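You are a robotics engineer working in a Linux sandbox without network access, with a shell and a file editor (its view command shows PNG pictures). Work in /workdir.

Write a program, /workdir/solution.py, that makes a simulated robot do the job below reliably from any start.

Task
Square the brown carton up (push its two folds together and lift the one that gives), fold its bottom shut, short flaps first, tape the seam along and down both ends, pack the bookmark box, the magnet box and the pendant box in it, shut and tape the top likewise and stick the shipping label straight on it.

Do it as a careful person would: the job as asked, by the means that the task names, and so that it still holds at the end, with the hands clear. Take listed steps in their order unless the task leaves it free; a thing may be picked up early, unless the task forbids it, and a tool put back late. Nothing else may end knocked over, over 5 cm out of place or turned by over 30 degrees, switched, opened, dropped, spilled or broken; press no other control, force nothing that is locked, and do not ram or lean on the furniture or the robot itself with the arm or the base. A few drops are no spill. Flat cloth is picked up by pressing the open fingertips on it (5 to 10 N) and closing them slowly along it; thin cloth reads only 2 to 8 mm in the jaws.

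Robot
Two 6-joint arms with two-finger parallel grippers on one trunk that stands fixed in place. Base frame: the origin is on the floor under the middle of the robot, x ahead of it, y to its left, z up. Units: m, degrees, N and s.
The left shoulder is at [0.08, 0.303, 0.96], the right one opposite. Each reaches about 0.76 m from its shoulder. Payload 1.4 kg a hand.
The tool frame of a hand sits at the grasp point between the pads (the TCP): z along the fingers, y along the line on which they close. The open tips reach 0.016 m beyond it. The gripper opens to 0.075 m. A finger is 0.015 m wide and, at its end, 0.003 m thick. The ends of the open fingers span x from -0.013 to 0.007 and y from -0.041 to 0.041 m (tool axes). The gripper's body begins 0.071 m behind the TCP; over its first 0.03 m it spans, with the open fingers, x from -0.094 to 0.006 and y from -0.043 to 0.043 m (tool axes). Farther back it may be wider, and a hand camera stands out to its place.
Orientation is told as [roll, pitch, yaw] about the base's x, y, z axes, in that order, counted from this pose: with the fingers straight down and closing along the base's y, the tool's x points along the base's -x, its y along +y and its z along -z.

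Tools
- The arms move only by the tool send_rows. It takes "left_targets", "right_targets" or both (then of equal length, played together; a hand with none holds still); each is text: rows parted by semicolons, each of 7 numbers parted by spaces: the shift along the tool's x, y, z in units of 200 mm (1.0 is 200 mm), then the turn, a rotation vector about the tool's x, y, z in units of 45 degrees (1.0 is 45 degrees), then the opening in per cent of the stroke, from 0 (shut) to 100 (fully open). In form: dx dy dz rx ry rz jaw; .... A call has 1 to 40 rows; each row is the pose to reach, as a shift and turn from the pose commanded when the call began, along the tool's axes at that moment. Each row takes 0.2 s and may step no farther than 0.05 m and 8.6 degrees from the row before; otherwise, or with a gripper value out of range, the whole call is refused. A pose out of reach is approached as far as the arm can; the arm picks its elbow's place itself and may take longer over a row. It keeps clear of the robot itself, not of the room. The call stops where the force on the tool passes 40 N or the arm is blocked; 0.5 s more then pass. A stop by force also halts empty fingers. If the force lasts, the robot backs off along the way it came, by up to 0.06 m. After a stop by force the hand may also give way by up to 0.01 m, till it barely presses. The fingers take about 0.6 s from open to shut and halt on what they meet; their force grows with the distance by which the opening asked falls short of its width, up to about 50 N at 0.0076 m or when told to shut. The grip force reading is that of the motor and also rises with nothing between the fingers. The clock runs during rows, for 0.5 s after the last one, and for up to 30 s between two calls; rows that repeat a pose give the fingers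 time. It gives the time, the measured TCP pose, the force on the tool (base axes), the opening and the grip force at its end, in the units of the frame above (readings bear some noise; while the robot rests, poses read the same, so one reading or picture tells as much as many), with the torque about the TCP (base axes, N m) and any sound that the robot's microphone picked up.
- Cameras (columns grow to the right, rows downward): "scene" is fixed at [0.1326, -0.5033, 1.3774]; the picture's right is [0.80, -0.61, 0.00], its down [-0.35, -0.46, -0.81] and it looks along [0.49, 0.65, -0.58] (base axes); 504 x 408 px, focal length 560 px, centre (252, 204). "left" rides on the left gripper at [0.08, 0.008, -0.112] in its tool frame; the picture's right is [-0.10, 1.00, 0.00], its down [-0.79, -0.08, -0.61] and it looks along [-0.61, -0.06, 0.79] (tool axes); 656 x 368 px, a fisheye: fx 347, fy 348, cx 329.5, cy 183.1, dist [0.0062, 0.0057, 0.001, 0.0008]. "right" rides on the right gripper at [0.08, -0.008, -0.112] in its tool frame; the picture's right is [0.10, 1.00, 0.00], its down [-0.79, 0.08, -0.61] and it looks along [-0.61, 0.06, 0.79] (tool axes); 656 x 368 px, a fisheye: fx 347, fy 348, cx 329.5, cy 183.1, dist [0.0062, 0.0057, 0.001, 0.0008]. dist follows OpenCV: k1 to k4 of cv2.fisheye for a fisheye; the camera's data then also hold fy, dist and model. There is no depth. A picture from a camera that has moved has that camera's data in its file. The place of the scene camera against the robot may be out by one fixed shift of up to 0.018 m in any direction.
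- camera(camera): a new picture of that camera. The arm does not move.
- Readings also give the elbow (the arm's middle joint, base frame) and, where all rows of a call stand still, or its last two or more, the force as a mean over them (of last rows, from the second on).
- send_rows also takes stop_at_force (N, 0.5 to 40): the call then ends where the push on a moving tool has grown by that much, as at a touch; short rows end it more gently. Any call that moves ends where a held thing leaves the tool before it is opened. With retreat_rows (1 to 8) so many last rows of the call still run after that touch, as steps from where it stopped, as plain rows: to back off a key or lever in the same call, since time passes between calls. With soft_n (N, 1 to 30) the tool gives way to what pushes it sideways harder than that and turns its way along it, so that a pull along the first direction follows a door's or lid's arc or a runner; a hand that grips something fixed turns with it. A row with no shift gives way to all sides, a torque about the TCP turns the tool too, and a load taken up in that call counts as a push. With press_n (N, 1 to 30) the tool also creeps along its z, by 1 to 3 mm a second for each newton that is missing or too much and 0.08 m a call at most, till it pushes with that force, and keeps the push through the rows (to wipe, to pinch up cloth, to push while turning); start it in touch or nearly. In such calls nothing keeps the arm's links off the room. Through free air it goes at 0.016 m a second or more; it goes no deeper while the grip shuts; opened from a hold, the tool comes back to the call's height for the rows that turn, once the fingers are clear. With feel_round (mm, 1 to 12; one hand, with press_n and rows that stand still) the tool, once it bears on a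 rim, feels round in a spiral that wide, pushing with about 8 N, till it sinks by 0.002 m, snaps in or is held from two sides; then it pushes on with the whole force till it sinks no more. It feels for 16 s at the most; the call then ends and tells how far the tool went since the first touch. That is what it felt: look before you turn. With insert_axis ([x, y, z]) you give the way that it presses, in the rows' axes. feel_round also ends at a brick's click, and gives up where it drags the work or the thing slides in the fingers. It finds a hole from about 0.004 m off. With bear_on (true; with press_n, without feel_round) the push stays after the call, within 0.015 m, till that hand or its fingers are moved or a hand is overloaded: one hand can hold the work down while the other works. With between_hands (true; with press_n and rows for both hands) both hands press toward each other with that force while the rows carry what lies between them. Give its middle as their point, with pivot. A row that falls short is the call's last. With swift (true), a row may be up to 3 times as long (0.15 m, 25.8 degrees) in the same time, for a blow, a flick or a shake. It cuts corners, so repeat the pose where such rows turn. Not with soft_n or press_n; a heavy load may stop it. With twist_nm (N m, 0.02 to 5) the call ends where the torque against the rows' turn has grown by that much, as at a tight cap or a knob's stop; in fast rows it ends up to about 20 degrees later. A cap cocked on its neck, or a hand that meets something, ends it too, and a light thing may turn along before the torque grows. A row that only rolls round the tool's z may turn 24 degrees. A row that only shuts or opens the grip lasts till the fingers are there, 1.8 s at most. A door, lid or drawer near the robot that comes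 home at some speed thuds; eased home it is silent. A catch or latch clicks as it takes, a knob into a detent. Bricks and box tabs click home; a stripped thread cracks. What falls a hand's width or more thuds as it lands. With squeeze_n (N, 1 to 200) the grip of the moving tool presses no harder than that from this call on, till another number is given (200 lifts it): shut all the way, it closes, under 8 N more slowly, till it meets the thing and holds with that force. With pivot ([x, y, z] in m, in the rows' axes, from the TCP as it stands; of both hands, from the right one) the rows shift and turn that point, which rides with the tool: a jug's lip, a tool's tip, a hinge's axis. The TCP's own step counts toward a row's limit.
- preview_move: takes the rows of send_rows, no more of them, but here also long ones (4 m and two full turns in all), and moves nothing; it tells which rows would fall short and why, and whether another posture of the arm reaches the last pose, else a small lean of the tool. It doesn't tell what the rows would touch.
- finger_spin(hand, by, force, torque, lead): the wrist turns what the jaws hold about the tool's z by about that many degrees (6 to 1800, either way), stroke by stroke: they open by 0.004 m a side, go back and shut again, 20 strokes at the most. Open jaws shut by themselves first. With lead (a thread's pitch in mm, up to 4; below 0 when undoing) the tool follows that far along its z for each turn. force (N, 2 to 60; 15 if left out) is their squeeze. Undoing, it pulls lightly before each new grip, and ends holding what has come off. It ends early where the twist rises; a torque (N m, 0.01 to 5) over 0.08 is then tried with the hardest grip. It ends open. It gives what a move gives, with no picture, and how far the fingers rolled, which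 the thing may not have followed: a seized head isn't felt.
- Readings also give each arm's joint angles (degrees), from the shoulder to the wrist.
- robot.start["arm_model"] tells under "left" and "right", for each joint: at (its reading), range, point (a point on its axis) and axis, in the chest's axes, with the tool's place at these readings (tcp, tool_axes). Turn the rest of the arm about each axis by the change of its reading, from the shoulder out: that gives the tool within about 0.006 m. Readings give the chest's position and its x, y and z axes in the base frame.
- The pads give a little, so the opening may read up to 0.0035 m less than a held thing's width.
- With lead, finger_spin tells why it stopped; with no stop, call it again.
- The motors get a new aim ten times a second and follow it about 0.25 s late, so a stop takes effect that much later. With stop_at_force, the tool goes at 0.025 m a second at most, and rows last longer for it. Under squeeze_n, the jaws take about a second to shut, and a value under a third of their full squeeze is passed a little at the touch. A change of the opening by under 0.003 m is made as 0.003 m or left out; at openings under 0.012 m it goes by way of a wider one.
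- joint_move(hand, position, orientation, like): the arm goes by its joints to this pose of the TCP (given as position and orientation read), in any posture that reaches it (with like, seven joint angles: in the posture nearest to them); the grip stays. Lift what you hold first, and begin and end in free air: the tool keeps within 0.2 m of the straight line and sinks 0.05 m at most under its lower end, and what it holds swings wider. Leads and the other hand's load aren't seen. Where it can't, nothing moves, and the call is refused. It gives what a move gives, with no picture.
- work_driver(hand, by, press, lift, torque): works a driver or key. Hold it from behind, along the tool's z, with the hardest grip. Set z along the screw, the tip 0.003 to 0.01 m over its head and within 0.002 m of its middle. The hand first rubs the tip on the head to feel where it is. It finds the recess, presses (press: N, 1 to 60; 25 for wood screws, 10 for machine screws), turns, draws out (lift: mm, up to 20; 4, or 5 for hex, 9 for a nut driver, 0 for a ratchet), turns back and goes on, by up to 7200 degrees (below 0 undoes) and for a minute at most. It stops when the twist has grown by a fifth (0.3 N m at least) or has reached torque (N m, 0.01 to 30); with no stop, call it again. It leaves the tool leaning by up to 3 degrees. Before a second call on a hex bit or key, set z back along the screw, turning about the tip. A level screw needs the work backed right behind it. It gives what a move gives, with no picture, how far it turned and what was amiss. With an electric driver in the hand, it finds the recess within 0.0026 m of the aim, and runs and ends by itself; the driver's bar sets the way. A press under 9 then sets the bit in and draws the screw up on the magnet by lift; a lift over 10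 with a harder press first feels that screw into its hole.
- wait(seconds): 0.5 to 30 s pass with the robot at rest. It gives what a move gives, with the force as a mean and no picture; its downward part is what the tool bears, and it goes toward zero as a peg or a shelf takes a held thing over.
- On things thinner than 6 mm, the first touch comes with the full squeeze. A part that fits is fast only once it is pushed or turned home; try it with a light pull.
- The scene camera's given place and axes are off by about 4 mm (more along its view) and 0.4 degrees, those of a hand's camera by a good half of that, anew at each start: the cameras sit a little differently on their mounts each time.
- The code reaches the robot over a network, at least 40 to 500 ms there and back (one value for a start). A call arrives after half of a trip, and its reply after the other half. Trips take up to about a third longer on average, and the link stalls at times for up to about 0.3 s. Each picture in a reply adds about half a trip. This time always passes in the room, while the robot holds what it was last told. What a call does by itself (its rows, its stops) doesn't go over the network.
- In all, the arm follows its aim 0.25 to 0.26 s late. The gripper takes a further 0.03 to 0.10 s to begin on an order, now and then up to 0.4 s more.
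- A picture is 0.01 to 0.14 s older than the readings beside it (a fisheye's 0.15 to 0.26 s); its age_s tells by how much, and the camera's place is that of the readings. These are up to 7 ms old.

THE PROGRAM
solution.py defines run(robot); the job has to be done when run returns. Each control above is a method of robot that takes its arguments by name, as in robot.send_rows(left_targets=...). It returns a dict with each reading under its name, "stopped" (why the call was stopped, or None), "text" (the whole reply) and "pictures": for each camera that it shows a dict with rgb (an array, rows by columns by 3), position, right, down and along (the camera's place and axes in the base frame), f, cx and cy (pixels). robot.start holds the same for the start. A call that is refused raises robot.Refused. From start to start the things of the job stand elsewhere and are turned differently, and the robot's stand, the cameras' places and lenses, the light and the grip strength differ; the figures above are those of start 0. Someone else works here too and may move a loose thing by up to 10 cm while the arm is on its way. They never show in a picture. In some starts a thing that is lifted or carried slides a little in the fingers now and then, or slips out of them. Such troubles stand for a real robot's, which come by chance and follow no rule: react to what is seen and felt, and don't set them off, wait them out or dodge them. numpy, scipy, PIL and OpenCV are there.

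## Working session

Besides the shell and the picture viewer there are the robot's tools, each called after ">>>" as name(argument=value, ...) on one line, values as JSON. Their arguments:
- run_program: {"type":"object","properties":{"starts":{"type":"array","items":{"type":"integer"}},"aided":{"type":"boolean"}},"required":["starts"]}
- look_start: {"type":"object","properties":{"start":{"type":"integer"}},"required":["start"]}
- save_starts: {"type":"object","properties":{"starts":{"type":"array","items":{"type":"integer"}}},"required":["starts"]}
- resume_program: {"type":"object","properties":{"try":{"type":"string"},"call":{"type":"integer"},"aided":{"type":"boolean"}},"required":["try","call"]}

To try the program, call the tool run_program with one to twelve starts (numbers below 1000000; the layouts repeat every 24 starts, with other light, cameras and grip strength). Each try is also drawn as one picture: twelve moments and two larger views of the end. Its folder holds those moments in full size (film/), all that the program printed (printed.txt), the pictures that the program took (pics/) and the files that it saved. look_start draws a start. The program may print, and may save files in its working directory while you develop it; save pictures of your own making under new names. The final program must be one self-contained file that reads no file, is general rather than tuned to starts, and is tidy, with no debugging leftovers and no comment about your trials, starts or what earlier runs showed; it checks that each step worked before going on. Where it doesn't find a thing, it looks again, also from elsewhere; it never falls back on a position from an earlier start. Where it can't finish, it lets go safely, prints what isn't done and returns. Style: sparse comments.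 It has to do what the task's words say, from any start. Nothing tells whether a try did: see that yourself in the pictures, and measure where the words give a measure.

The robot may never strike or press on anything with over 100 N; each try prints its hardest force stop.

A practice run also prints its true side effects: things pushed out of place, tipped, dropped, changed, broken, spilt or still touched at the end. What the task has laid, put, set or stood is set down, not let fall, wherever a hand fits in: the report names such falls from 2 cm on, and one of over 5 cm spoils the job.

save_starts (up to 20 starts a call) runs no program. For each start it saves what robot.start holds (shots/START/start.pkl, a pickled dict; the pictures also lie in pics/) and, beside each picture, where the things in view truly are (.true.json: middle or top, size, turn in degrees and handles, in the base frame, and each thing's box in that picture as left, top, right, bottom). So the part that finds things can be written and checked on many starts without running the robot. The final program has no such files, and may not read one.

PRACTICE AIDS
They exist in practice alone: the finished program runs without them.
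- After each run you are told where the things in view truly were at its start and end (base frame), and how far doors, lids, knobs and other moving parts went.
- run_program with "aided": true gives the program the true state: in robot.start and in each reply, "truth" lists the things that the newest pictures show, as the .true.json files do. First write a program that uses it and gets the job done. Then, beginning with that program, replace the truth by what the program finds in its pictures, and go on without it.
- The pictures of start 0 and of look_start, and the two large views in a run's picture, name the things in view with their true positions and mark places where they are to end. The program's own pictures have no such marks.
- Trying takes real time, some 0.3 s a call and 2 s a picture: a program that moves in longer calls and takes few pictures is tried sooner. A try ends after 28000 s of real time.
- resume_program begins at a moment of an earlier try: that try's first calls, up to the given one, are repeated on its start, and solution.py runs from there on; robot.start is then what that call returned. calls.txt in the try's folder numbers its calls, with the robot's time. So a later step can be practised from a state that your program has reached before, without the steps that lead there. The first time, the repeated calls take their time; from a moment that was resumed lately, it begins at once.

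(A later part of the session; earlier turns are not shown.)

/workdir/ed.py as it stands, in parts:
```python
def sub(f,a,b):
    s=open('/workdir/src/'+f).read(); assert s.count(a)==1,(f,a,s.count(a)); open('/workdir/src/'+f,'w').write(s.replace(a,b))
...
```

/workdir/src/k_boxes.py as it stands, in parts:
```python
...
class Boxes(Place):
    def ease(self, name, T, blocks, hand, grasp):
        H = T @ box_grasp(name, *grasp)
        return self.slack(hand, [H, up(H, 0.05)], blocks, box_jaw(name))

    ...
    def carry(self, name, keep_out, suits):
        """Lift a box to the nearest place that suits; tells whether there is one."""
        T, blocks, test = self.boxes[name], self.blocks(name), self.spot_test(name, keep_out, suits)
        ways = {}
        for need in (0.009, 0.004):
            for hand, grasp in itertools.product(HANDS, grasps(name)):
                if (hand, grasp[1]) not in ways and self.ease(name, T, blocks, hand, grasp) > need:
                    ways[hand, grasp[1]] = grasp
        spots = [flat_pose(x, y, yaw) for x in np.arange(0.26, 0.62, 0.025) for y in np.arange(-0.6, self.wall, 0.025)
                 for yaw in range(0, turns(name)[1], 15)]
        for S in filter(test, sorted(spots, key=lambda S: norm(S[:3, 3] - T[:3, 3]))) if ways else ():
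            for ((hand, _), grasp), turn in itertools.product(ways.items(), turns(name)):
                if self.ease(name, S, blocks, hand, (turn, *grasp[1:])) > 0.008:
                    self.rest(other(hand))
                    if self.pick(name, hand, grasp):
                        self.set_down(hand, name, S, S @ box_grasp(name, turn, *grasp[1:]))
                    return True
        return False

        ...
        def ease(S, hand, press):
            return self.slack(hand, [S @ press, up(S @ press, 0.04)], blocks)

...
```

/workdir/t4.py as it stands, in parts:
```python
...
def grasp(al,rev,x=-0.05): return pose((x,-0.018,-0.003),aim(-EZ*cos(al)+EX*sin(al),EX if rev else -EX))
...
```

```bash
cd /workdir && cat src/m_job.py
```

```text
# ---------------------------------------------------------------- the carton

def both(function):
    return {h: function(h) for h in HANDS}


class Job(Gun):
    def choose_station(self):
        """The carton's place for folding, taping and packing."""
        fixed = self.blocks("carton", "gun", *BOXES)
        body = np.array([(x, y, 0.02, 0.001) for x in np.linspace(-HALF_L, HALF_L, 7) for y in np.linspace(-HALF_W, HALF_W, 5)])
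        boxes = [lying(T, BOXES[name][1]) for name, T in self.boxes.items()]

        def score(C):
            deck, there = UPTURNED.height, placed(C, body)
            rooms = [room(h, on_short_flap(C, h, deck, 160, 4), on_long_flap(C, h, deck, 0, off=0.015)) for h in HANDS]
            rooms += [room("left", astride(C, deck + 0.08)), room("right", *packing_way(C, "bookmark", -7))]
            gun = placed(rolling(C, -0.126, 0.05, 80), GUN_BALLS)
            need = min(min(rooms) * 0.002, self.on_table(there), beside(there, fixed) - 0.02, beside(gun, fixed), 0.02)
            return need + 0.3 * min(beside(there, boxes) - 0.03, 0) - 0.02 * norm(C[:2, 3] - (0.43, -0.13))

        spots = [flat_pose(x, y, yaw) for x in np.arange(0.42, 0.5, 0.01) for y in np.arange(-0.16, -0.065, 0.01) for yaw in (-89, -85)]
        self.station, value = first_good(spots, score, 1)
        if value < -0.03:
            raise Failed("there is no place to work on the carton")

    def plan_squaring(self):
        """Choose each hand's pitch and where the raised carton is bent over; returns the room that this takes."""
        C, fixed = self.carton, self.blocks("carton", "gun", *BOXES)
        ahead = self.station @ pose((0, 0.036, 0))
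        leaning = np.array([(x, y, z, 0.005) for x, z in ((-0.2, 0.09), (-0.11, 0.01), (0, 0.01)) for y in (-0.12, 0, 0.12)])

        def poses(hand, pitch, D):
            if hand == "left":
                return [at_fold(C, hand, FOLD_A - 0.011, z, pitch) for z in (0.008, 0.05)] + leaving_fold(D, pitch)
            return ([at_fold(C, hand, FOLD_B + 0.02, z, pitch) for z in (0.008, 0.05)]
                    + [at_fold(F, hand, *fold_at(a), pitch) for F, a in ((C, 45), (C, 86), (D, 86))])

        def pitch_for(hand, D):
            return first_good((20, 28, 12, 36), lambda pitch: self.slack(hand, poses(hand, pitch, D), fixed), 0.012)

        def score(D):
            return min(self.slack("right", [on_ridge(D, a, 6) for a in (88, 134)], fixed), beside(placed(D, leaning), fixed),
                       *[min(pitch_for(h, D)[1], room(h, on_end(D, h, -0.036, HALF_W, 30)) * 0.002) for h in HANDS])

        within = sorted((C @ pose((s, 0, 0)) for s in np.arange(0.05, 0.111, 0.02)), key=lambda D: gap(D, ahead)[0])
        D = first_good([blend(D, ahead, s) for s in (0, 0.25, 0.5, 0.75, 1) for D in within], score, 0.012)[0]
        self.bending, self.pitch = D, both(lambda h: pitch_for(h, D)[0])
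        keep_out = [Block(blend(C, D, s), (HALF_L, FLAP_END - 0.005, 0.1)) for s in (0.5, 1)] + [Block(D, (0.13, 0.11, 0.1))]
        for h in HANDS:
            balls = placed(inv(C), arm_balls(h, poses(h, self.pitch[h], D)[0], 0))
            low = balls[balls[:, 2] - balls[:, 3] < 0.048]
            a, b = (low[:, :3] - low[:, 3:]).min(0), (low[:, :3] + low[:, 3:]).max(0)
            keep_out.append(Block(C @ pose((a + b) / 2), (b - a) / 2 + (0.004, 0.004, 0.1)))
        tube = D @ pose((0, -0.036, 0))
        return keep_out + [Block(blend(tube, self.station, s), (HALF_L + 0.012, HALF_W + 0.015, 0.1)) for s in (0, 0.25, 0.5, 0.75)]

    def make_room(self):
        for _ in range(3):
            self.choose_station()
            keep_out = self.plan_squaring() + [Block(self.station, (HALF_L + 0.02, HALF_W + 0.025, 0.1))]
            self.rest("left")
            if self.gun_home is None:
                self.locate_gun(self.gun @ TURNING)
                self.gun_home = self.gun
            self.gun_turned = self.gun_spot(keep_out)
            self.turn_gun(self.gun_turned)
            self.clear_table(keep_out)
            if self.find_flat_again() < 0.02:
                return

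    def find_flat_again(self):
        before, found = self.carton, []
        self.bulk, self.form, self.shear = FLAT_BULK, None, 88.0
        for h in HANDS:
            if apart(self.partner(h), arm_balls(h, at_fold(before, h, 0.075, 0.2), 0)) < 0.05:
                self.rest(other(h))
            near = at_fold(self.carton, h, 0.075 + 0.15 * MIRROR[h], 0.12)
            found.append(self.seek(lambda views: find_flat(views[-1:]), "flat carton", h, apply(self.carton, FLAT_BULK[0]),
                                   distances=(0.28, 0.36), near=near))
        self.carton = blend(*found, 0.5)
        return gap(before, self.carton)[0]

    def feel_table(self, poses):
        """How far above or below these poses each hand meets the table: as measured, and as commanded."""
        rig, found = self.rig, {}
        rig.move(speed=0.06, **{h: up(T, 0.012) for h, T in poses.items()})
        rig.move(speed=0.02, hold=1, **{h: up(T, 0.008) for h, T in poses.items()})
        first = both(lambda h: (rig.at[h][2, 3] - rig.cmd[h][2, 3], rig.force(h)[2]))
        for height in np.arange(0.007, -0.018, -0.0012):
            todo = [h for h in poses if h not in found]
            if not todo:
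                return found
            rig.move(hold=1, **{h: up(poses[h], height) for h in todo})
            for h in todo:
                lag, force = np.subtract((rig.at[h][2, 3] - rig.cmd[h][2, 3], rig.force(h)[2]), first[h])
                if lag > 0.0012 and force > 2 or force > 7:
                    found[h] = (rig.at[h][2, 3] - poses[h][2, 3], height)
        raise Failed("the table is not felt")

    def raise_fold(self, hardest):
        """Push the folds together and lift the right one till the end walls stand; tells whether it gave."""
        rig, C, D, flat = self.rig, self.carton, self.bending, self.form is None
        first = 2 if flat else 90 - self.shear
        beyond = {"left": (FOLD_A - 0.011, 0.0), "right": vec(0.016, 0) + fold_at(first)}

        def hover(hand, height):
            return up(at_fold(self.carton, hand, *beyond[hand], self.pitch[hand]), height)

        for h in HANDS:
            self.travel(h, hover(h, 0.05), jaw=0.0)
        seen = find_flat([rig.look("scene")]) if flat else None
        if seen is not None and gap(seen, C)[0] > 0.025:
            return False
        felt = self.feel_table({h: hover(h, 0) for h in HANDS[:1 + flat]})
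        print("   felt", felt, self.pitch, None if seen is None else gap(seen, C))  # DEBUG
        C = C @ pose((-0.011, 0, 0))
        level = {"left": felt["left"][1] + 0.001, "right": felt["right"][0] + 0.0063 if flat else 0.0}
        crease = level["right"]

        def at_folds(F, angle, lifted=0.0, slack=0.0):
            along, height = fold_at(angle)
            return {"left": at_fold(F, "left", FOLD_A, level["left"] + lifted, self.pitch["left"], lifted * 400),
                    "right": at_fold(F, "right", along + slack, level["right"] + height, self.pitch["right"])}

        def clamp(*stages, speed=0.03):
            paths = both(lambda h: [])
            for angle, force, *rest in stages:
                F, lifted = rest or (C, 0)
                along, height = fold_at(angle)
                push, poses = unit(F[:3, 0] * (along + 0.11) + EZ * height) * force, at_folds(F, angle, lifted)
                for h, load in (("left", push * (1, 1, 0)), ("right", -push)):
                    paths[h].append(pushing(h, poses[h], (load, apply(poses[h], (0.007, 0, 0.016)))))
            stop = rig.move(speed=speed, hold=2, **paths)
            st(rig, str(stages[-1][:2])); rig.look("scene"); print("      ", angles())  # DEBUG
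            return stop, norm(apply(rig.at["left"], TIP) - apply(rig.at["right"], TIP))

        for slack in (0.025, 0.023):
            rig.move(speed=0.03, hold=1, **at_folds(C, first, slack=slack))
            level["right"] = crease - (rig.at["right"][2, 3] - rig.cmd["right"][2, 3])
        clamp((first, 0))
        if flat:
            stop, span = clamp((2, 7))
            for force in np.linspace(8, hardest, 5):
                stop = stop or clamp((8, force))[0]
            if not stop:
                stop, shorter = clamp((14, 17), (20, 12), (30, 9), (35, 7), speed=0.05)
            if stop or shorter > span - 0.008:
                clamp((8, 6), (2, 3), speed=0.05)
                rig.move(**both(lambda h: [hover(h, z) for z in (0.01, 0.05)]))
                return False
        clamp(*[stage for stage in ((40, 6), (50, 5), (60, 4), (70, 3), (80, 3), (86, 3)) if stage[0] > first], speed=0.06)
        clamp((86, 1.5, C, 0.012))
        clamp(*[(86, 2.5, blend(C, D, s), 0.012) for s in (0.25, 0.5, 0.75, 1)], speed=0.05)
        rig.move(right=[on_ridge(D, 88, 4), on_ridge(D, 97, 6)], speed=0.04, hold=2)
        rig.move(left=leaving_fold(D, self.pitch["left"]))
        self.set_carton(D, TUBE)
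        return True

    def bend_over(self, seconds):
        """Bend the walls' creases well past square, so that they spring back to it."""
        rig, C = self.rig, self.carton
        rig.move(right=[on_ridge(C, a, 6) for a in (105, 115, 125, 134)], speed=0.05)
        rig.wait(seconds)
        rig.move(right=[on_ridge(C, a, 3) for a in (125, 115, 105)] + [on_ridge(C, 95, 0), up(on_ridge(C, 92, 0), 0.04)], speed=0.05)

    def square(self):
        for hardest in (26, 30, 33, 33):
            if self.raise_fold(hardest):
                self.bend_over(20)
                self.measure("right", "left")
                if self.shear < 12:
                    return
            elif self.find_flat_again() > 0.02:
                self.make_room()
        raise Failed("the carton does not square up")

    def hinge(self, keys, force, weight):
        """Take the carton between two fingertips and lead them through keys of (frame, across, height, pitch)."""
        rig, (first, last) = self.rig, (keys[0], keys[-1])
        for h in HANDS:
            self.travel(h, on_end(first[0], h, *first[1:], off=0.025), jaw=0.0)
        rig.move(speed=0.04, hold=2, **both(lambda h: [on_end(first[0], h, *first[1:], off=0.002), on_end(first[0], h, *first[1:], force)]))
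        if len(keys) > 6: rig.move(speed=0.06, hold=2, **both(lambda h: [on_end(key[0], h, *key[1:], force, 0, weight) for key in keys[1:5]])); rig.look("scene"); report(self); keys = keys[4:]  # DEBUG
        stop = rig.move(speed=0.06, hold=2, **both(lambda h: [on_end(key[0], h, *key[1:], force, 0, weight) for key in keys[1:-1]]))
        rig.move(speed=0.03, hold=1, **both(lambda h: on_end(last[0], h, *last[1:], force / 3)))
        rig.move(speed=0.05, **both(lambda h: [on_end(last[0], h, *last[1:], off=off) for off in (0.003, 0.03)]))
        return stop

    def stand_up(self):
        """Lift the tube off-centre, so that it swings bottom up, and set it on its top flaps."""
        start, S = self.carton @ pose((0, -0.036, 0)), self.station
        keys = ((0, HALF_W, 30), (0, 0.13, 30), (0.1, 0.17, 30), (0.3, 0.195, 28), (0.5, 0.2, 25), (1, 0.19, 20), (1, 0.174, 20), (1, 0.168, 20))
        self.hinge([(blend(start, S, s), 0, height, pitch) for s, height, pitch in keys], 5, 1.2)
        self.set_carton(S, TALL)
        self.settle()

    def settle(self):
        """Measure the carton, and carry it back to its station if it has left it."""
        for _ in range(3):
            found = self.measure(*HANDS)
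            off = gap(self.carton, self.station)
            if off[0] < 0.02 and off[1] < 6:
                return found
            height, lift = (0.085, 0.0) if self.form in (OPEN, SHUT, AJAR[SHUT]) else (0.16, 0.01)
            keys = ((self.carton, 0), (self.carton, lift), (self.station, lift), (self.station, 0), (self.station, 0))
            self.hinge([(C, 0, height + z, 20) for C, z in keys], 7, 1.2 if lift else 0)
            self.carton = self.station
        raise Failed("the carton does not stay in its place")

    def fold_short_flaps(self, deck, seconds):
        """Both together, far past level, so that they spring back to it."""
        rig, C = self.rig, self.carton
        for h in HANDS:
            self.travel(h, on_short_flap(C, h, deck, 0, off=0.025), jaw=0.0)
        rig.move(speed=0.05, **both(lambda h: on_short_flap(C, h, deck, 0, off=0.003)))
        way = [(a, 1.5) for a in range(15, 121, 15)] + [(135, 3), (150, 4), (160, 4)]
        rig.move(speed=0.04, hold=1, **both(lambda h: [on_short_flap(C, h, deck, *key) for key in way]))
        rig.wait(seconds)
        st(rig, "short"); rig.look("scene"); print("      ", angles())  # DEBUG
        rig.move(speed=0.05, **both(lambda h: [on_short_flap(C, h, deck, a) for a in range(150, 40, -15)]
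                                    + [up(on_short_flap(C, h, deck, 45, off=0.02), 0.04)]))

    def fold_long_flaps(self, deck):
        """Both together, with no more force than it takes; tells whether they went down."""
        rig, C = self.rig, self.carton
        for h in ("right", "left"):
            self.travel(h, up(on_long_flap(C, h, deck, 0, off=0.015), 0.035), jaw=0.0)
        rig.move(speed=0.05, **both(lambda h: [on_long_flap(C, h, deck, 0, off=off) for off in (0.015, 0.002)]))
        marks = np.arange(-10, 105, 1.0)
        tips = both(lambda h: np.array([apply(on_long_flap(C, h, deck, a), TIP) for a in marks]))
        angle, force = 0.0, 3.0
        for _ in range(20):
            goal = min(angle + 10, 93)
            if rig.move(speed=0.05, hold=1, **both(lambda h: on_long_flap(C, h, deck, goal, force))):
                break
            each = [marks[np.linalg.norm(tips[h] - apply(rig.at[h], TIP), axis=1).argmin()] for h in HANDS]
            angle = np.mean(each)
            rig.look("scene"); print(f"     goal {goal:.0f} F {force:.1f}", each, angles())  # DEBUG
            if min(each) > 84:
                break
            force = np.clip(force + 0.35 * (goal - angle - 2), 2, 11)
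        if angle > 78:
            rig.wait(8)
        back = [a for a in (75, 60, 45, 30, 15) if 35 < a < angle] + [min(angle, 35)]
        rig.move(speed=0.06, **both(lambda h: [on_long_flap(C, h, deck, a) for a in back]
                                    + [up(on_long_flap(C, h, deck, back[-1], off=0.015), 0.04)]))
        return angle > 78

    def shut(self, form):
        for seconds in (20, 30, 30):
            self.fold_short_flaps(form.height, seconds)
            down = self.fold_long_flaps(form.height)
            self.set_carton(self.carton, AJAR[form])
            if down:
                self.settle()
                return
            self.bulk = ((0, 0, form.half[2] + 0.037), form.half + (0, 0, 0.037))
            self.measure(*HANDS)
        raise Failed("the flaps do not fold down")

    def tape_lies(self, found, hand, line, side, need):
        """Whether tape covers a line on the carton; looks more closely if the pictures at hand don't show it."""
        if any(tape_share(view, C, *line) > need for view, C in found):
            return True
        points, views = apply(self.carton, chain(*line[:2], 6)), []
        for _ in range(2):
            views += self.view_from(hand, points.mean(0), (0.24, 0.32), (55, 90) if side[2] else (25, 50),
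                                    avoid=views, show=points, side=side)
            if views and tape_share(views[-1], self.carton, *line) > need:
                return True
        return False

    def tails_lie(self, found):
        return all(self.tape_lies([(view, C)], view.name, tail_line(self.form, view.name), -inward(C, view.name), 0.6)
                   for view, C in found)

    def seam_lies(self, found, deck):
        return self.tape_lies(found, "right", ((-0.1, 0, deck), (0.1, 0, deck), EY), EZ, 0.85)

    def seal(self, form):
        deck = form.height
        for _ in range(3):
            if not self.tape(deck):
                self.set_carton(self.carton, AJAR[form])
                if not self.seam_lies(self.settle(), deck):
                    continue
            self.set_carton(self.carton, form)
            found = self.settle()
            if self.seam_lies(found, deck) and self.tails_lie(found):
                return
        raise Failed("the tape does not stay on the seam")

    def turn_over(self):
        """Lift the carton off-centre twice: it swings onto its far side, and from there onto its bottom."""
        S = self.station
        for _ in range(5):
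            C = self.carton
            if self.form is UPTURNED:
                self.hinge([(C, -0.055, 0.115, 25), (C, -0.05, 0.145, 25), (C, -0.04, 0.175, 25), (C, -0.03, 0.192, 25),
                            (S, 0.022, 0.192, 25), (S, 0.03, 0.17, 25), (S, 0.0255, 0.14, 25), (S, 0.0255, 0.129, 25)], 5, 1.2)
            else:
                self.hinge([(C, -0.009, 0.0725, 32), (C, -0.009, 0.1, 32), (C, -0.005, 0.125, 32), (C, 0, 0.145, 30),
                            (S, -0.012, 0.145, 18), (S, -0.006, 0.105, 18), (S, -0.006, 0.093, 18)], 5, 1.2)
            self.recognise()
            if self.form is OPEN:
                return self.settle()
            self.measure(*HANDS)
        raise Failed("the carton does not turn over")

    def recognise(self):
        """Tell from its outline and the tape's tails which way up the carton stands at its station."""
        self.carton, self.bulk = self.station, ((0, 0, 0.09), (0.125, 0.13, 0.095))
        views = [self.view_carton(h, lambda views: views[-1]) for h in ("right", "left")]
        guesses = []
        for form in (UPTURNED, LYING, OPEN):
            fits = [find_carton(view, form, self.station) for view in views]
            merit = sum(share + tape_share(view, C, *tail_line(form, view.name)) for view, (C, _, share) in zip(views, fits))
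            guesses.append((merit, blend(fits[0][0], fits[1][0], 0.5), form))
        print("   merits", [round(g[0], 2) for g in guesses]); report(self)  # DEBUG
        self.set_carton(*highest(guesses)[1:])

    def take_label(self):
        rig = self.rig
        for _ in range(3):
            blocks = self.blocks("label")
            options = [(twist, pitch, side) for twist in (0, -12, 12, -24, 24) for pitch in (30, 38) for side in (1, -1)]

            def score(option):
                H = self.label @ label_grasp(*option)
                return min(self.slack("left", [H, H @ pose((0, 0, -0.045))], blocks, 0.025),
                           room("left", self.labelling(option, -0.057, 0.013), self.labelling(option, -0.045, 0.11)) * 0.002)

            option, value = first_good(options, score, 0.012)
            if value < 0.002:
                break
            old = self.label
            self.label = self.seek(lambda views: find_label(views, old[:3, 3]), "label", "left", apply(old, (0, 0, FEEDER_TOP)),
                                   distances=(0.2, 0.26), near=up(old @ label_grasp(*option), 0.06))
            if gap(old, self.label)[0] > 0.02:
                continue
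            H, out = self.label @ label_grasp(*option), -self.label[:3, 0]
            self.travel("left", shifted(H, out * 0.047 + EZ * 0.013), jaw=0.025)
            rig.move(left=[shifted(H, out * 0.03), H], speed=0.04, hold=2)
            if rig.grip("left", 200) < 0.0001:
                rig.release("left", 0.025)
                rig.move(left=shifted(H, out * 0.047))
                continue
            rig.move(left=[shifted(H, out * 0.032 + EZ * 0.01), shifted(H, out * 0.06 + EZ * 0.058), shifted(H, out * 0.06 + EZ * 0.13)], speed=0.04)
            st(rig, "label", ["left"]); self.snapshot("left")  # DEBUG
            return option
        raise Failed("the label cannot be taken")

    def labelling(self, option, along, height):
        """The left hand's pose with the label's near end at this place over the carton."""
        return self.carton @ pose((along, -0.029, SHUT.height + height), label_grasp(option[0], 20, option[2])[:3, :3])

    def stick_label(self):
        rig = self.rig
        self.rest("right")
        self.measure("left")
        option, C = self.take_label(), self.carton

        def dab(along, across, height, force=0.0):
            point = apply(C, (along, across - 0.029, SHUT.height + height))
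            return pushing("right", tip_at(point, end_axes(C, "right", 25, 8)), (-EZ * force, point))

        self.travel("right", dab(0.14, 0, 0.07), jaw=0.0)
        self.load["left"] = np.array([(x, 0, z, 0.025) for x in (-0.02, 0.02) for z in (0.03, 0.07, 0.1)])
        self.travel("left", self.labelling(option, -0.045, 0.11))
        self.load["left"], rig.held["left"] = None, 0.0
        rig.move(left=[self.labelling(option, *key) for key in ((-0.043, 0.067), (-0.05, 0.042), (-0.057, 0.015))], speed=0.03, hold=2)
        rig.move(right=[dab(0.03, 0, 0.025), dab(0.03, 0, 0.003), dab(0.03, 0, 0, 5)], speed=0.05, hold=2)
        rig.release("left", 0.008)
        rig.move(left=[self.labelling(option, -0.09, 0.022), self.labelling(option, -0.14, 0.07)], speed=0.04)
        self.rest("left")
        way = [dab(0.03, 0, 0.01)]
        for along, across in ((0, 0), (-0.04, 0.02), (-0.04, -0.02), (0, -0.02), (0.042, -0.02), (0.042, 0.02), (0, 0.02)):
            way += [dab(along, across, 0.008), dab(along, across, 0, 6), dab(along, across, 0, 6), dab(along, across, 0.008)]
        rig.move(right=way + [dab(0.08, 0, 0.06)], speed=0.05)
        middle = apply(C, (0, -0.029, SHUT.height))
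        self.seek(lambda views: white_at(views[-1], middle), "label on the carton", "right", middle, elevations=(65, 90))

    def recover(self):
        """Find the thing that has slipped from the fingers."""
        hand, name = self.carried[:2] if self.carried else ("left", "label")
        below = self.rig.at[hand][:3, 3] * (1, 1, 0) + EZ * TABLE
        self.load[hand], self.carried = None, None
        self.back_off()
        self.rest(other(hand))
        if name == "gun":
            self.gun = self.hunt(find_gun, "tape gun", below)
        elif name in BOXES and not (self.form is OPEN and self.lies_inside(name)):
            self.boxes[name] = self.hunt(lambda views: find_box(views, name), name + " box", below)

    def attempt(self, step):
        for _ in range(4):
            try:
                return step()
            except Slipped:
                print("  SLIPPED", self.carried and self.carried[1], self.rig.at["right"][:3, 3])  # DEBUG
                self.recover()
        raise Failed("things keep slipping from the fingers")

    def let_go(self):
        self.back_off()
        if self.carried and self.carried[1] == "gun":
            self.put_gun(self.carried[2])
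        elif self.carried:
            self.set_down(*self.carried)
        self.rest("right", "left")

    def steps(self):
        yield "finding the things", self.survey
        yield "making room", self.make_room
        yield "squaring the carton up", self.square
        yield "standing it bottom up", self.stand_up
        yield "shutting its bottom", lambda: self.shut(UPTURNED)
        yield "taping its bottom", lambda: self.seal(UPTURNED)
        yield "turning it over", self.turn_over
        for name in BOXES:
            yield f"packing the {name} box", lambda name=name: self.pack(name)
        yield "shutting its top", lambda: (self.settle(), self.shut(SHUT))
        yield "taping its top", lambda: self.seal(SHUT)
        yield "putting the tape gun back", lambda: self.turn_gun(self.gun_home)
        yield "sticking the label on", self.stick_label
        yield "clearing the hands", lambda: self.rest("right", "left")


def run(robot):
    job = Job(robot)
    steps = list(job.steps())
    try:
        while steps:
            job.attempt(steps[0][1])
            steps.pop(0)
    except Exception as reason:
        print(f"Stopped: {reason}. Not done: {', '.join(name for name, _ in steps)}.")
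        try:
            job.let_go()
        except Exception as reason:
            print(f"The hands are not clear: {reason}.")
```

```bash
cd /workdir && cat src/l_gun.py; cat dry.py; cat dev.py
```

```text
# ---------------------------------------------------------------- the tape gun

GUN_JAW = 0.05
END, TAIL = HALF_L + 0.008, 0.057


class Gun(Boxes):
    def gun_spot(self, keep_out):
        """A place and a turn in which the gun can be set down with one grasp and taken with the other."""
        blocks, home = self.blocks("gun"), self.gun_home
        spots = [flat_pose(home[0, 3] + x, home[1, 3] + y, yaw) for x in np.arange(-0.2, 0.081, 0.02)
                 for y in np.arange(-0.12, 0.061, 0.02) for yaw in range(40, 111, 7)]

        def score(G):
            balls = placed(G, GUN_BALLS)
            holds = [up(G @ grasp, z) for grasp in (TURNING, WORKING) for z in (0, 0.08)]
            return min(room("right", *holds) * 0.002, beside(balls, blocks + keep_out), self.on_table(balls[6:]) - 0.029, 0.022
                       ) - 0.03 * abs(G[1, 3] - home[1, 3]) - 0.01 * abs(G[0, 3] - home[0, 3])

        G, value = first_good(spots, score, 1)
        if value < 0:
            raise Failed("there is no room to turn the tape gun")
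        return G

    def locate_gun(self, H):
        old = self.gun
        self.gun = self.inspect(lambda views: find_gun(views, old[:3, 3]), "tape gun", "right", H,
                                apply(old, (-0.04, -0.01, 0.045)), STROKE)

    def can_grasp(self, G, grasp):
        return self.slack("right", [G @ grasp, up(G @ grasp, 0.06)], self.blocks("gun"), GUN_JAW) > 0.004

    def take_gun(self, grasp):
        """Tells whether the gun is in the hand, which then stands a little above its place."""
        rig = self.rig
        self.locate_gun(self.gun @ grasp)
        G = self.gun
        if not self.can_grasp(G, grasp):
            return False
        self.travel("right", up(G @ grasp, 0.06), jaw=GUN_JAW)
        if not rig.move(right=up(G @ grasp, 0.002), speed=0.05, hold=1, options=GENTLY):
            if 0.017 < rig.grip("right", 200) < 0.026:
                self.gun, self.carried = None, ("right", "gun", G, grasp)
                self.load["right"] = placed(inv(grasp), GUN_BALLS)
                rig.move(right=[bearing_gun(up(G, z), grasp) for z in (0.003, 0.04)], speed=0.05, hold=1)
                return True
        rig.release("right", GUN_JAW)
        rig.move(right=up(G @ grasp, 0.08))
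        return False

    def put_gun(self, G):
        rig, grasp = self.rig, self.carried[-1]
        self.travel("right", bearing_gun(up(G, 0.04), grasp))
        rig.move(right=[bearing_gun(up(G, 0.002), grasp), up(G @ grasp, 0.002)], speed=0.04, hold=1)
        rig.release("right", GUN_JAW)
        self.gun, self.load["right"], self.carried = G, None, None
        rig.move(right=up(rig.cmd["right"], 0.08))

    def turn_gun(self, G):
        """Bring the gun to this pose on the table, in stages if no one grasp does it, and see that it lies there."""
        def stage(now):
            turn = wrap(heading(now[:3, 0]) - heading(G[:3, 0]))
            holds = [grasp for grasp in GUN_GRASPS if self.can_grasp(now, grasp)]
            goals = [G @ flat_pose(0, 0, turn * s, 0) for s in (0, 0.25, 0.5, 0.75)]
            return next(((goal, grasp) for goal in goals for grasp in holds if self.can_grasp(goal, grasp)), None)

        for _ in range(8):
            off, plan = gap(self.gun, G), stage(self.gun)
            if off[0] < 0.02 and off[1] < 7:
                return
            if plan is None:
                self.drag_gun(lambda S: self.on_table(S[:3, 3]) > 0.08 and stage(S), lambda S: gap(S, G)[0] < off[0] - 0.08)
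            elif self.take_gun(plan[1]):
                self.put_gun(plan[0])
                self.locate_gun(self.gun @ plan[1])
        raise Failed("the tape gun cannot be moved")

    def drag_gun(self, *tests):
        plan = next(filter(None, (self.drag_plan(self.gun, HUB, GUN_BALLS, self.blocks("gun"), test) for test in tests)), None)
        if plan is None:
            raise Failed("the tape gun lies out of reach")
        before = self.gun
        self.locate_gun(before @ plan[1])
        if gap(before, self.gun)[0] < 0.02:
            self.drag(self.gun, *plan, 11)
            self.gun = plan[2]
            self.locate_gun(self.gun @ plan[1])

    def hold_gun(self):
        for _ in range(4):
            if not self.can_grasp(self.gun, WORKING):
                self.turn_gun(self.gun_turned)
            if self.take_gun(WORKING):
                return
        raise Failed("the tape gun cannot be taken")

    def steadying_for(self, C, deck):
        """The gun's lean for the left end wall, and two poses for the left hand clear of it: one waiting, one holding."""
        sweeps, blocks = {}, self.blocks("carton")
        for lean in (56, 62, 68, 74, 80, 86):
            guns = [rolling(C, a, deck + z, lean) for a, z in ((-0.1, 0.012), (-0.13, 0), (-0.13, -0.057))]
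            body = np.vstack([placed(G, GUN_BALLS) for G in guns])
            if min(self.slack("right", [G @ WORKING for G in guns], blocks, 0.022), beside(body, blocks)) > 0.006:
                sweeps[lean] = np.vstack([body] + [arm_balls("right", G @ WORKING, 0.022) for G in guns])
        if not sweeps:
            raise Failed("the tape gun does not reach the carton's left end")
        top, dice = [Block(up(C, deck / 2), (0.114, 0.079, deck / 2))], np.random.default_rng(0)
        low, high = vec(-0.06, -0.055, -70, 35, -120), vec(0.05, -0.03, 20, 80, 60)

        def score(style):
            poses = [steadying(C, deck + z, style) for z in (0, 0.03)]
            balls = arm_balls("left", poses[0], 0)
            worst = min(room("left", *poses) * 0.001 - 0.01, beside(balls, top) - 0.004)
            if worst < 0:
                return worst - 0.1, 0
            return max((min(apart(balls, sweep), 0.04) - 0.0003 * abs(lean - 68), lean) for lean, sweep in sweeps.items())

        style = max(dice.uniform(low, high, (200, 5)), key=score)
        best = score(style)
        for size in np.geomspace(0.1, 0.02, 150):
            trial = np.clip(style + (high - low) * dice.normal(0, size, 5), low, high)
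            style, best = max((style, best), (trial, score(trial)), key=lambda pair: pair[1])
        print("   steadying", best, style)  # DEBUG
        if best[0] < 0.003:
            raise Failed("the left hand cannot steady the carton")
        waits = [arm_frames("left", vec(a, b, 85, 55, 90, 0))[-1] for a in (10, 0, -8, -15) for b in (-10, -25)]
        aside = first_good(waits, lambda T: self.slack("left", [T], blocks, partner=sweeps[best[1]]), 0.04)[0]
        return best[1], aside, style

    def roller(self):
        return apply(inv(self.carton) @ self.rig.at["right"] @ inv(WORKING), ROLLER)

    def roll(self, *keys):
        """Lead the gun through keys of taping(); tells whether that ran out tape in one piece."""
        rig, rig.heard = self.rig, ""
        stop = rig.move(right=[taping(self.carton, *key) for key in keys], speed=0.04, turn=20, hold=1)
        print("     roll", (self.roller() * 1000).round(), (rig.force("right") + EZ * 4.7) @ self.carton[:3, :3], rig.heard)  # DEBUG
        return not stop and "rip" in rig.heard and "snap" not in rig.heard

    def meet_wall(self, along, height, lean):
        """Press the roller on an end wall and return where it meets it."""
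        for _ in range(3):
            self.roll((along, height, lean, 5, 0 if along > 0 else 180))
            before, along = along, self.roller()[0]
            if abs(along - before) < 0.004:
                break
        return along

    def first_half(self, deck, C):
        """Up the right end wall and along the seam, while the left hand keeps the flaps down."""
        rig, axle = self.rig, deck + 0.012
        self.travel("right", taping(C, END + 0.04, deck - TAIL + 0.01, 0))
        self.travel("left", astride(C, deck + 0.08), jaw=STROKE)
        rig.move(left=astride(C, deck + 0.02), speed=0.05)
        rig.move(left=[astride(C, deck + 0.005), astride(C, deck, 13)], speed=0.04, hold=1, jaw=0.044)
        self.roll((END + 0.012, deck - TAIL, 0))
        self.carton = C @ pose((self.meet_wall(END, deck - TAIL, 0) - END, 0, 0))
        good = self.roll((END, deck - 0.005, 0, 5, 0), (END - 0.002, axle + 0.002, 0, 4.5, 15), (0.1, axle + 0.002, 0, 5, 70))
        if good and self.roller()[0] > 0.104:
            self.roll((0.106, axle + 0.016, 0), (0.098, axle + 0.012, 0), (0.098, axle, 0, 5))
        good = (good and self.roller()[0] < 0.105 and self.roll((0.09, axle, 0, 9), (0.01, axle, 0, 10))
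                and abs(self.roller()[2] - axle + 0.004) < 0.016)
        if not good:
            along, _, height = self.roller()
            self.roll((along + 0.012, height + 0.005, 0), (along + 0.02, deck + 0.1, 0))
        rig.move(left=[astride(C, deck + 0.005), astride(C, deck + 0.05, along=-0.11)], speed=0.08)
        return good

    def second_half(self, deck, C, lean, aside, style):
        """On along the seam and down the left end wall, where the left hand steadies the carton."""
        rig, axle = self.rig, deck + 0.012
        self.bulk = ((0, 0, deck / 2), (HALF_L, HALF_W, deck / 2))
        self.travel("left", aside, jaw=0.0)
        good = self.roll((-0.04, axle, lean * 0.15, 9), (-0.075, axle, lean * 0.5, 8), (-0.09, axle, lean, 7))
        if good:
            self.travel("left", steadying(C, deck + 0.03, style))
            rig.move(left=[steadying(C, deck + 0.002, style), steadying(C, deck, style, 12)], speed=0.04, hold=1)
            self.roll((-0.11, axle, lean, 6), (-END - 0.008, axle - 0.004, lean, 4), (-END - 0.004, deck - 0.008, lean, 2, 180))
            wall = self.meet_wall(-END, deck - 0.012, lean)
            good = self.roller()[2] < deck + 0.002 and self.roll((wall, deck - TAIL, lean, 5, 180))
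            self.roll((wall - 0.016, self.roller()[2], lean))
            rig.move(left=[steadying(C, deck + 0.002, style), steadying(C, deck + 0.035, style)], speed=0.06)
            self.travel("left", aside)
        self.roll((-0.138, max(self.roller()[2], deck - 0.01), lean), (-0.128, deck + 0.03, lean * 0.8),
                  (-0.1, deck + 0.075, lean * 0.5), (-0.05, deck + 0.105, lean * 0.2))
        return good

    def tape(self, deck):
        """One strip from wall to wall, torn off as the gun leaves; tells whether it is whole."""
        self.hold_gun()
        C = self.carton
        self.measure("left")
        if gap(C, self.carton)[0] > 0.02 or gap(C, self.carton)[1] > 7:
            self.put_gun(self.gun_turned)
            return False
        self.carton = C
        plan = self.steadying_for(C, deck)
        good = self.first_half(deck, C) and self.second_half(deck, C, *plan)
        self.rig.look("scene"); print("   taped", good, angles())  # DEBUG
        self.put_gun(self.gun_turned)
        return good
# kinematic dry run of the whole job without vision: finds Python errors and planning failures
from dev import *
import dev, io, contextlib
from multiprocessing import Pool
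L=pickle.load(open('layouts.pkl','rb'))
class Bot:
    def __init__(s,n):
        s.start=pickle.load(open(f'shots/{n}/start.pkl','rb')); s.n=0; s.t=0; s.width=0; s.hold=set()
        s.T={h:rest_pose(h) for h in HANDS}; s.o=dict.fromkeys(HANDS,0.0); s.start=dict(s.start,**s.reply())
    def reply(s):
        r={'stopped':None,'text':'','t':s.t,'heard':'rip'}
        for h in HANDS: r.update({h+'_position':s.T[h][:3,3],h+'_orientation':to_rpy(s.T[h][:3,:3]),h+'_opening':s.o[h],h+'_force':[0,0,0]})
        return r
    def wait(s,seconds): s.t+=seconds; s.n+=1; return s.reply()
    def send_rows(s,**k):
        s.n+=1; rows=0
        for h in HANDS:
            if h+'_targets' in k:
                R=k[h+'_targets'].split(';'); rows=len(R); x=np.array(R[-1].split(),float); assert rows<=40
                s.T[h]=s.T[h]@pose(x[:3]*0.2,expm(np.radians(x[3:6]*45))); want=x[6]*0.00075
                if want>0: s.o[h]=want; s.hold.discard(h)
                elif rows==7 and len(set(r.strip() for r in R))==1 and 'squeeze_n' in k: s.o[h]=s.width; s.hold.add(h)
                elif h not in s.hold: s.o[h]=0
        s.t+=rows*0.2+0.9; return s.reply()
class V:
    def __init__(s,T,name): s.T=T; s.name=name
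class Dry(Job):
    def __init__(s,n):
        Job.__init__(s,Bot(n)); l=L[n]; s.rig.look=lambda c,d=None:V(s.rig.at.get(c,np.eye(4))@pose(CAMERA),c)
        s.boxes=dict(l['boxes']); s.label=l['label']; s.carton=l['carton']; s.edge=l['edge']
        s.gun=l['gun'] if l['gun'] is not None else flat_pose(s.edge[0,3]+0.24,min(-0.4,apply(s.carton,(0.26,0,0))[1]-0.12),0); s.widen()
    def survey(s): pass
    def seek(s,finder,name,hand,target,views=(),**w):
        if not views and not s.view_from(hand,target,**w): print('NOVIEW',name,hand)
        if name=='carton': return (V(None,hand),s.carton,0.0)
        if name.endswith(' box'): s.rig.robot.width=BOXES[name[:-4]][1][1]; return s.boxes[name[:-4]]
        s.rig.robot.width={'tape gun':0.0218,'label':0.0003}.get(name,0)
        return {'tape gun':s.gun,'label':s.label,'flat carton':s.carton}.get(name,True)
    def feel_table(s,poses): return both(lambda h:(0,0))
    def recognise(s):
        s.carton=s.station; s.view_carton('right',None); s.view_carton('left',None); s.set_carton(s.station,LYING if s.form is UPTURNED else OPEN)
    def tape_lies(s,*a): return True
    def lies_inside(s,name): s.view_from("right", apply(s.carton,(0,0,0.05)), (0.3, 0.36), (72, 90), show=apply(s.carton, INSIDE)); return True
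    def meet_wall(s,a,h,l): s.roll((a,h,l,5,0 if a>0 else 180)); return a
    def roll(s,*k): Job.roll(s,*k); s.k=k[-1]; return True
    def roller(s): return vec(s.k[0],0,s.k[1]) if hasattr(s,'k') else np.zeros(3)
dev.report=lambda j:None; dev.find_flat=lambda v:None
def one(n):
    buf=io.StringIO(); t=time.time(); res='ok'
    with contextlib.redirect_stdout(buf):
        j=Dry(n)
        try:
            for name,step in j.steps(): print('STEP',name); j.attempt(step)
            res+=' pitch %s D %s'%(list(j.pitch.values()),err(j.bending,None))
        except Failed as e: res=f'FAILED in {name}: {e} '+' '.join(f.name for f in traceback.extract_tb(e.__traceback__)[2:])
        except Exception: res=' '.join(f'{f.name}:{f.lineno}' for f in traceback.extract_tb(sys.exc_info()[2])[2:])+' '+repr(sys.exc_info()[1])
    odd=[];step=''
    for l in buf.getvalue().splitlines():
        if l.startswith('STEP'): step=l[5:14]
        elif 'OUT OF' in l or 'NOVIEW' in l or 'trouble' in l: odd.append(step+':'+l)
    return f'{n:2d} cpu {time.time()-t:.0f} sim {j.rig.robot.t:.0f} calls {j.rig.robot.n} {res}'+(f'\n     {len(odd)} odd: {odd[0]} .. {odd[-1]}' if odd else '')
if __name__=='__main__':
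  with Pool(2) as p:
    for s in p.imap(one,[int(a) for a in sys.argv[1:]] or range(24)): print(s,flush=True)
# development loader: everything in src/ in one namespace, plus logging against the truth
import glob, pickle, json, os, sys, time, atexit, traceback
os.environ['OMP_NUM_THREADS']=os.environ['OPENBLAS_NUM_THREADS']='1'
for _f in sorted(glob.glob('/workdir/src/*.py')):
    exec(compile(open(_f).read(), _f, 'exec'))
cv2.setNumThreads(1)
np.set_printoptions(precision=3, suppress=True, linewidth=170)
KNOWN={}
FORMS=[None,TUBE,TALL,UPTURNED,OPEN,SHUT,AJAR[UPTURNED],AJAR[SHUT],LYING]
def truth(reply):
    t = reply.get('truth') or []
    if isinstance(t, dict): t = t['things']
    d = {x['name'].replace('brown carton ', ''): x for x in t}
    KNOWN.update(d); return d
def start_truth(n):
    T = {}
    for s in (n % 24, n % 24 + 24):
        for c in ('scene', 'left', 'right'):
            f = f'/workdir/shots/{s}/pics/000_{c}.true.json'
            if os.path.exists(f):
                for t in json.load(open(f))['things']: T[t['name'].replace('brown carton ', '')] = t
    return T
def angles(d=None):
    d=KNOWN if d is None else d
    return ' '.join(f"{''.join(w[0] if w!='back' else 'k' for w in k.split()[:-1])}{'W' if k.endswith('wall') else ''}={v['now']:.0f}" for k, v in sorted(d.items()) if k=='left wall' or 'flap' in k and abs(v['now'])>2)
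def kframe(d=None):
    d=KNOWN if d is None else d
    l,r=vec(*d['left wall']['centre']),vec(*d['right wall']['centre'])
    u=unit(r-l); v=-unit(d['left wall']['axis']); v=unit(v-u*(u@v))
    return pose((l+r)/2,np.c_[u,v,np.cross(u,v)])
def err(T,t,per=360,dy=0):
    if T is None: return 'NONE'
    if t is None: return '(%.0f %.0f %.0f)'%(T[0,3]*1000,T[1,3]*1000,heading(T[:3,0]))
    return '%.0f %.0f %.1f'%(*(T[:2,3]-t['centre'][:2])*1000,wrap(heading(T[:3,0])-t['yaw']-dy,per))
def keep(v,name):
    pickle.dump(v.__dict__,open(name+'.pkl','wb')); cv2.imwrite(name+'.png',v.rgb[...,::-1])
def load(f):
    v=View.__new__(View); v.__dict__=pickle.load(open(f,'rb')); return v
def ortho(v,T,xr,yr,res=0.0005,grid=0.02):
    xs=np.arange(xr[0],xr[1],res);ys=np.arange(yr[1],yr[0],-res)
    P=np.stack([*np.meshgrid(xs,ys),np.zeros((len(ys),len(xs)))],-1)
    uv=v.project(apply(T,P)).astype(np.float32)
    return cv2.remap(v.rgb[...,::-1],uv[...,0],uv[...,1],cv2.INTER_CUBIC).copy()
class Counted:
    # counts calls, keeps the truth and the replies' texts
    def __init__(self,robot,n0=0):
        self._r=robot; self.n=n0; self.start=robot.start; self.Refused=robot.Refused; self.txt=open('texts.txt','w'); truth(robot.start)
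    def __getattr__(self,name):
        def call(**kw):
            self.n+=1
            r=getattr(self._r,name)(**kw); truth(r)
            odd={k:v for k,v in r.items() if not k.startswith(('left_','right_','chest')) and 'joints allow' not in k and k not in('t','stopped','text','pictures','truth','arm_model','stops so far') and v!='rip'}
            if r.get('stopped'): odd['stopped']=r['stopped']
            if name!='camera': self.txt.write(f'#{self.n} {name} '+r['text']+'\n'); self.txt.flush()
            if odd and name!='camera': print(f'   !#{self.n}',str(odd)[:200])
            return r
        return call
def st(rig, tag='', hands=HANDS):
    s = f"[#{rig.robot.n} {rig.last['t']:.0f}s] {tag}"
    for h in hands:
        s += f" | {h[0]} p={rig.at[h][:3,3]} e={((rig.at[h][:3, 3] - rig.cmd[h][:3, 3]) * 1000).round(0)} F={rig.force(h)} o={rig.opening(h)*1000:.1f}"
    print(s)
def save(job,tag):
    r=job.rig.robot; job.rig.robot=None; job.rig.__dict__.pop('seen',None)
    pickle.dump((r.n,{k:(FORMS.index(v) if k=='form' else v) for k,v in job.__dict__.items() if k!='rig'},job.rig.__dict__,dict(KNOWN)),open(f'state_{tag}.pkl','wb')); job.rig.robot=r
    print(f'== {tag} done at call {r.n}, {job.rig.last["t"]:.0f} s')
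def begin(robot,cls,resume=None):
    sys.stdout=open('log.txt','w',buffering=1)
    if not resume: return cls(Counted(robot))
    n,a,b,known=pickle.load(open(f'/workdir/runs/{resume[0]}/state_{resume[1]}.pkl','rb'))
    job=cls.__new__(cls); job.__dict__.update(a); job.rig=Rig.__new__(Rig); job.rig.__dict__.update(b); job.rig.robot=Counted(robot,n); KNOWN.update(known)
    if isinstance(job.form,int): job.form=FORMS[job.form]
    return job
def report(job):
    s='   '
    K=KNOWN
    if job.carton is not None and job.form is None: s+='flat '+err(job.carton,K.get('brown carton'))
    elif job.carton is not None:
        try:
            T=kframe(); d=apply(inv(job.carton),T[:3,3])*1000
            s+='carton true-in-frame %s yaw %.1f z-axis %s'%(d.round(0),wrap(heading(T[:3,0])-heading(job.carton[:3,0]),180),T[:3,2].round(2))
        except Exception as e: s+=repr(e)
    s+=' '+angles()+' | '+' '.join(k[0]+' '+err(T,K.get(k+' box'),90)+' |' for k,T in job.boxes.items())+' gun '+err(job.gun,K.get('red tape gun'))
    print(s)
def devrun(robot,resume=None,upto=99,before=None):
    job=begin(robot,Job,resume); job.report=None; del job.report
    first=0 if not resume else int(resume[1])+1
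    try:
        if before: before(job)
        for i,(name,step) in enumerate(job.steps()):
            if first<=i<=upto:
                t=time.process_time(); print('--',i,name,time.strftime('%H:%M:%S'))
                job.attempt(step); job.rig.look('scene'); report(job); print('   cpu %.0f'%(time.process_time()-t)); save(job,str(i))
    except Exception:
        print('\n'.join(l for l in traceback.format_exc().splitlines() if l.startswith('  File') or not l.startswith(' '))[-700:]); st(job.rig,'END'); job.rig.look('scene'); report(job)
    return job
def picview(png,cast=None):
    d=json.load(open(png[:-4]+'.json')); d['rgb']=cv2.imread(png)[...,::-1]
    return View(d,cast)
def runviews(run,rig):
    # (name, view) for every picture of a run, posed as the rig would
    import re
    R=sorted(glob.glob('/workdir/runs/'+run+'*'))[-1]; reads=[]
    for blk in re.split(r'(?m)^#',open(R+'/texts.txt').read())[1:]:
        g=lambda k:eval(re.search(k+r': (.*)',blk)[1])
        reads.append({h:(pose(g(h+'_position'),from_rpy(g(h+'_orientation'))),g(h+'_opening')) for h in HANDS})
    for f in sorted(glob.glob(R+'/pics/*.png'),key=lambda f:int(os.path.basename(f).split('_')[0])):
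        cam=f[:-4].split('_')[-1]
        if cam=='scene': continue
        d=json.load(open(f[:-4]+'.json')); d['rgb']=cv2.imread(f)[...,::-1]
        r=min(reads,key=lambda r:norm(apply(r[cam][0],(0.08,-0.008*MIRROR[cam],-0.112))-d['position']))
        for h in HANDS: rig.read[h]=r[h][0]; rig.at[h]=rig.corrected(h,r[h][0]); rig.last[h+'_opening']=r[h][1]
        yield os.path.basename(f)[:-4],rig.look(cam,d)
def loadjob(run,tag):
    n,a,b,known=pickle.load(open(sorted(glob.glob('/workdir/runs/'+run+'*'))[-1]+f'/state_{tag}.pkl','rb'))
    job=Job.__new__(Job); job.__dict__.update(a); job.rig=Rig.__new__(Rig); job.rig.__dict__.update(b); KNOWN.update(known)
    if isinstance(job.form,int): job.form=FORMS[job.form]
    return job
def overlay(v,P,name):
    im=v.rgb[...,::-1].copy(); im[v.hidden>0.5]//=2
    for u in v.project(P): cv2.circle(im,(int(round(u[0]*16)),int(round(u[1]*16))),12,(0,255,0),-1,shift=4)
    cv2.imwrite(name,im)
def surveyed(run,start):
    # calibrate offline on the survey pictures of a run
    class R: pass
    r=R(); r.start=pickle.load(open(f'/workdir/shots/{start%24}/start.pkl','rb')); rig=Rig(r)
    named=list(runviews(f'{run}_start{start}',rig))[:26]; views=[v for _,v in named]
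    T,ok=adjust(rig,views[:22],spot_flat(views[:3]))
    for v in views: rig.repose(v)
    return rig,named,T
```

```bash
cd /workdir && cat ed.py && python3 - <<'E'
from ed import *
sub('k_boxes','''                if self.ease(name, S, blocks, hand, (turn, *grasp[1:])) > 0.008:
''','''                across = self.form is not None and hand == "left" and S[1, 3] < self.station[1, 3]
                if not across and self.ease(name, S, blocks, hand, (turn, *grasp[1:])) > 0.008:
''')
E
timeout 550 python3 dry.py 17 2 3 6 7 8 9 10 11 13
```

```text
def sub(f,a,b):
    s=open('/workdir/src/'+f).read(); assert s.count(a)==1,(f,a,s.count(a)); open('/workdir/src/'+f,'w').write(s.replace(a,b))
def cut(f,a,b,new):
    s=open('/workdir/src/'+f).read(); i=s.index(a); j=s.index(b,i) if b else len(s); open('/workdir/src/'+f,'w').write(s[:i]+new+s[j:])
17 cpu 41 sim 405 calls 162 FAILED in packing the bookmark box: no free way for the left hand <lambda> pack fetch carry set_down travel free_way
     9 odd: squaring :OUT OF REACH right [ 26.  55.  58.  89. 130.  73.] .. squaring :OUT OF REACH right [ 25.  52.  62.  88. 132.  72.]
 2 cpu 65 sim 797 calls 318 ok pitch [20, 20] D (389 -149 -88)
 3 cpu 64 sim 757 calls 297 FAILED in sticking the label on: the label cannot be taken stick_label take_label
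 6 cpu 68 sim 798 calls 316 ok pitch [20, 20] D (486 -110 -78)
 7 cpu 72 sim 806 calls 316 ok pitch [20, 28] D (501 -120 -65)
 8 cpu 66 sim 803 calls 314 ok pitch [20, 20] D (392 -156 -71)
 9 cpu 70 sim 813 calls 326 ok pitch [20, 20] D (531 -217 -93)
10 cpu 68 sim 815 calls 327 ok pitch [20, 20] D (503 -151 -81)
11 cpu 64 sim 790 calls 314 ok pitch [20, 20] D (435 -125 -90)
13 cpu 68 sim 819 calls 324 ok pitch [20, 20] D (411 -218 -98)Traceback (most recent call last):
  File "<stdin>", line 2, in <module>
  File "/workdir/ed.py", line 2, in sub
    s=open('/workdir/src/'+f).read(); assert s.count(a)==1,(f,a,s.count(a)); open('/workdir/src/'+f,'w').write(s.replace(a,b))
      ~~~~^^^^^^^^^^^^^^^^^^^
FileNotFoundError: [Errno 2] No such file or directory: '/workdir/src/k_boxes'
```

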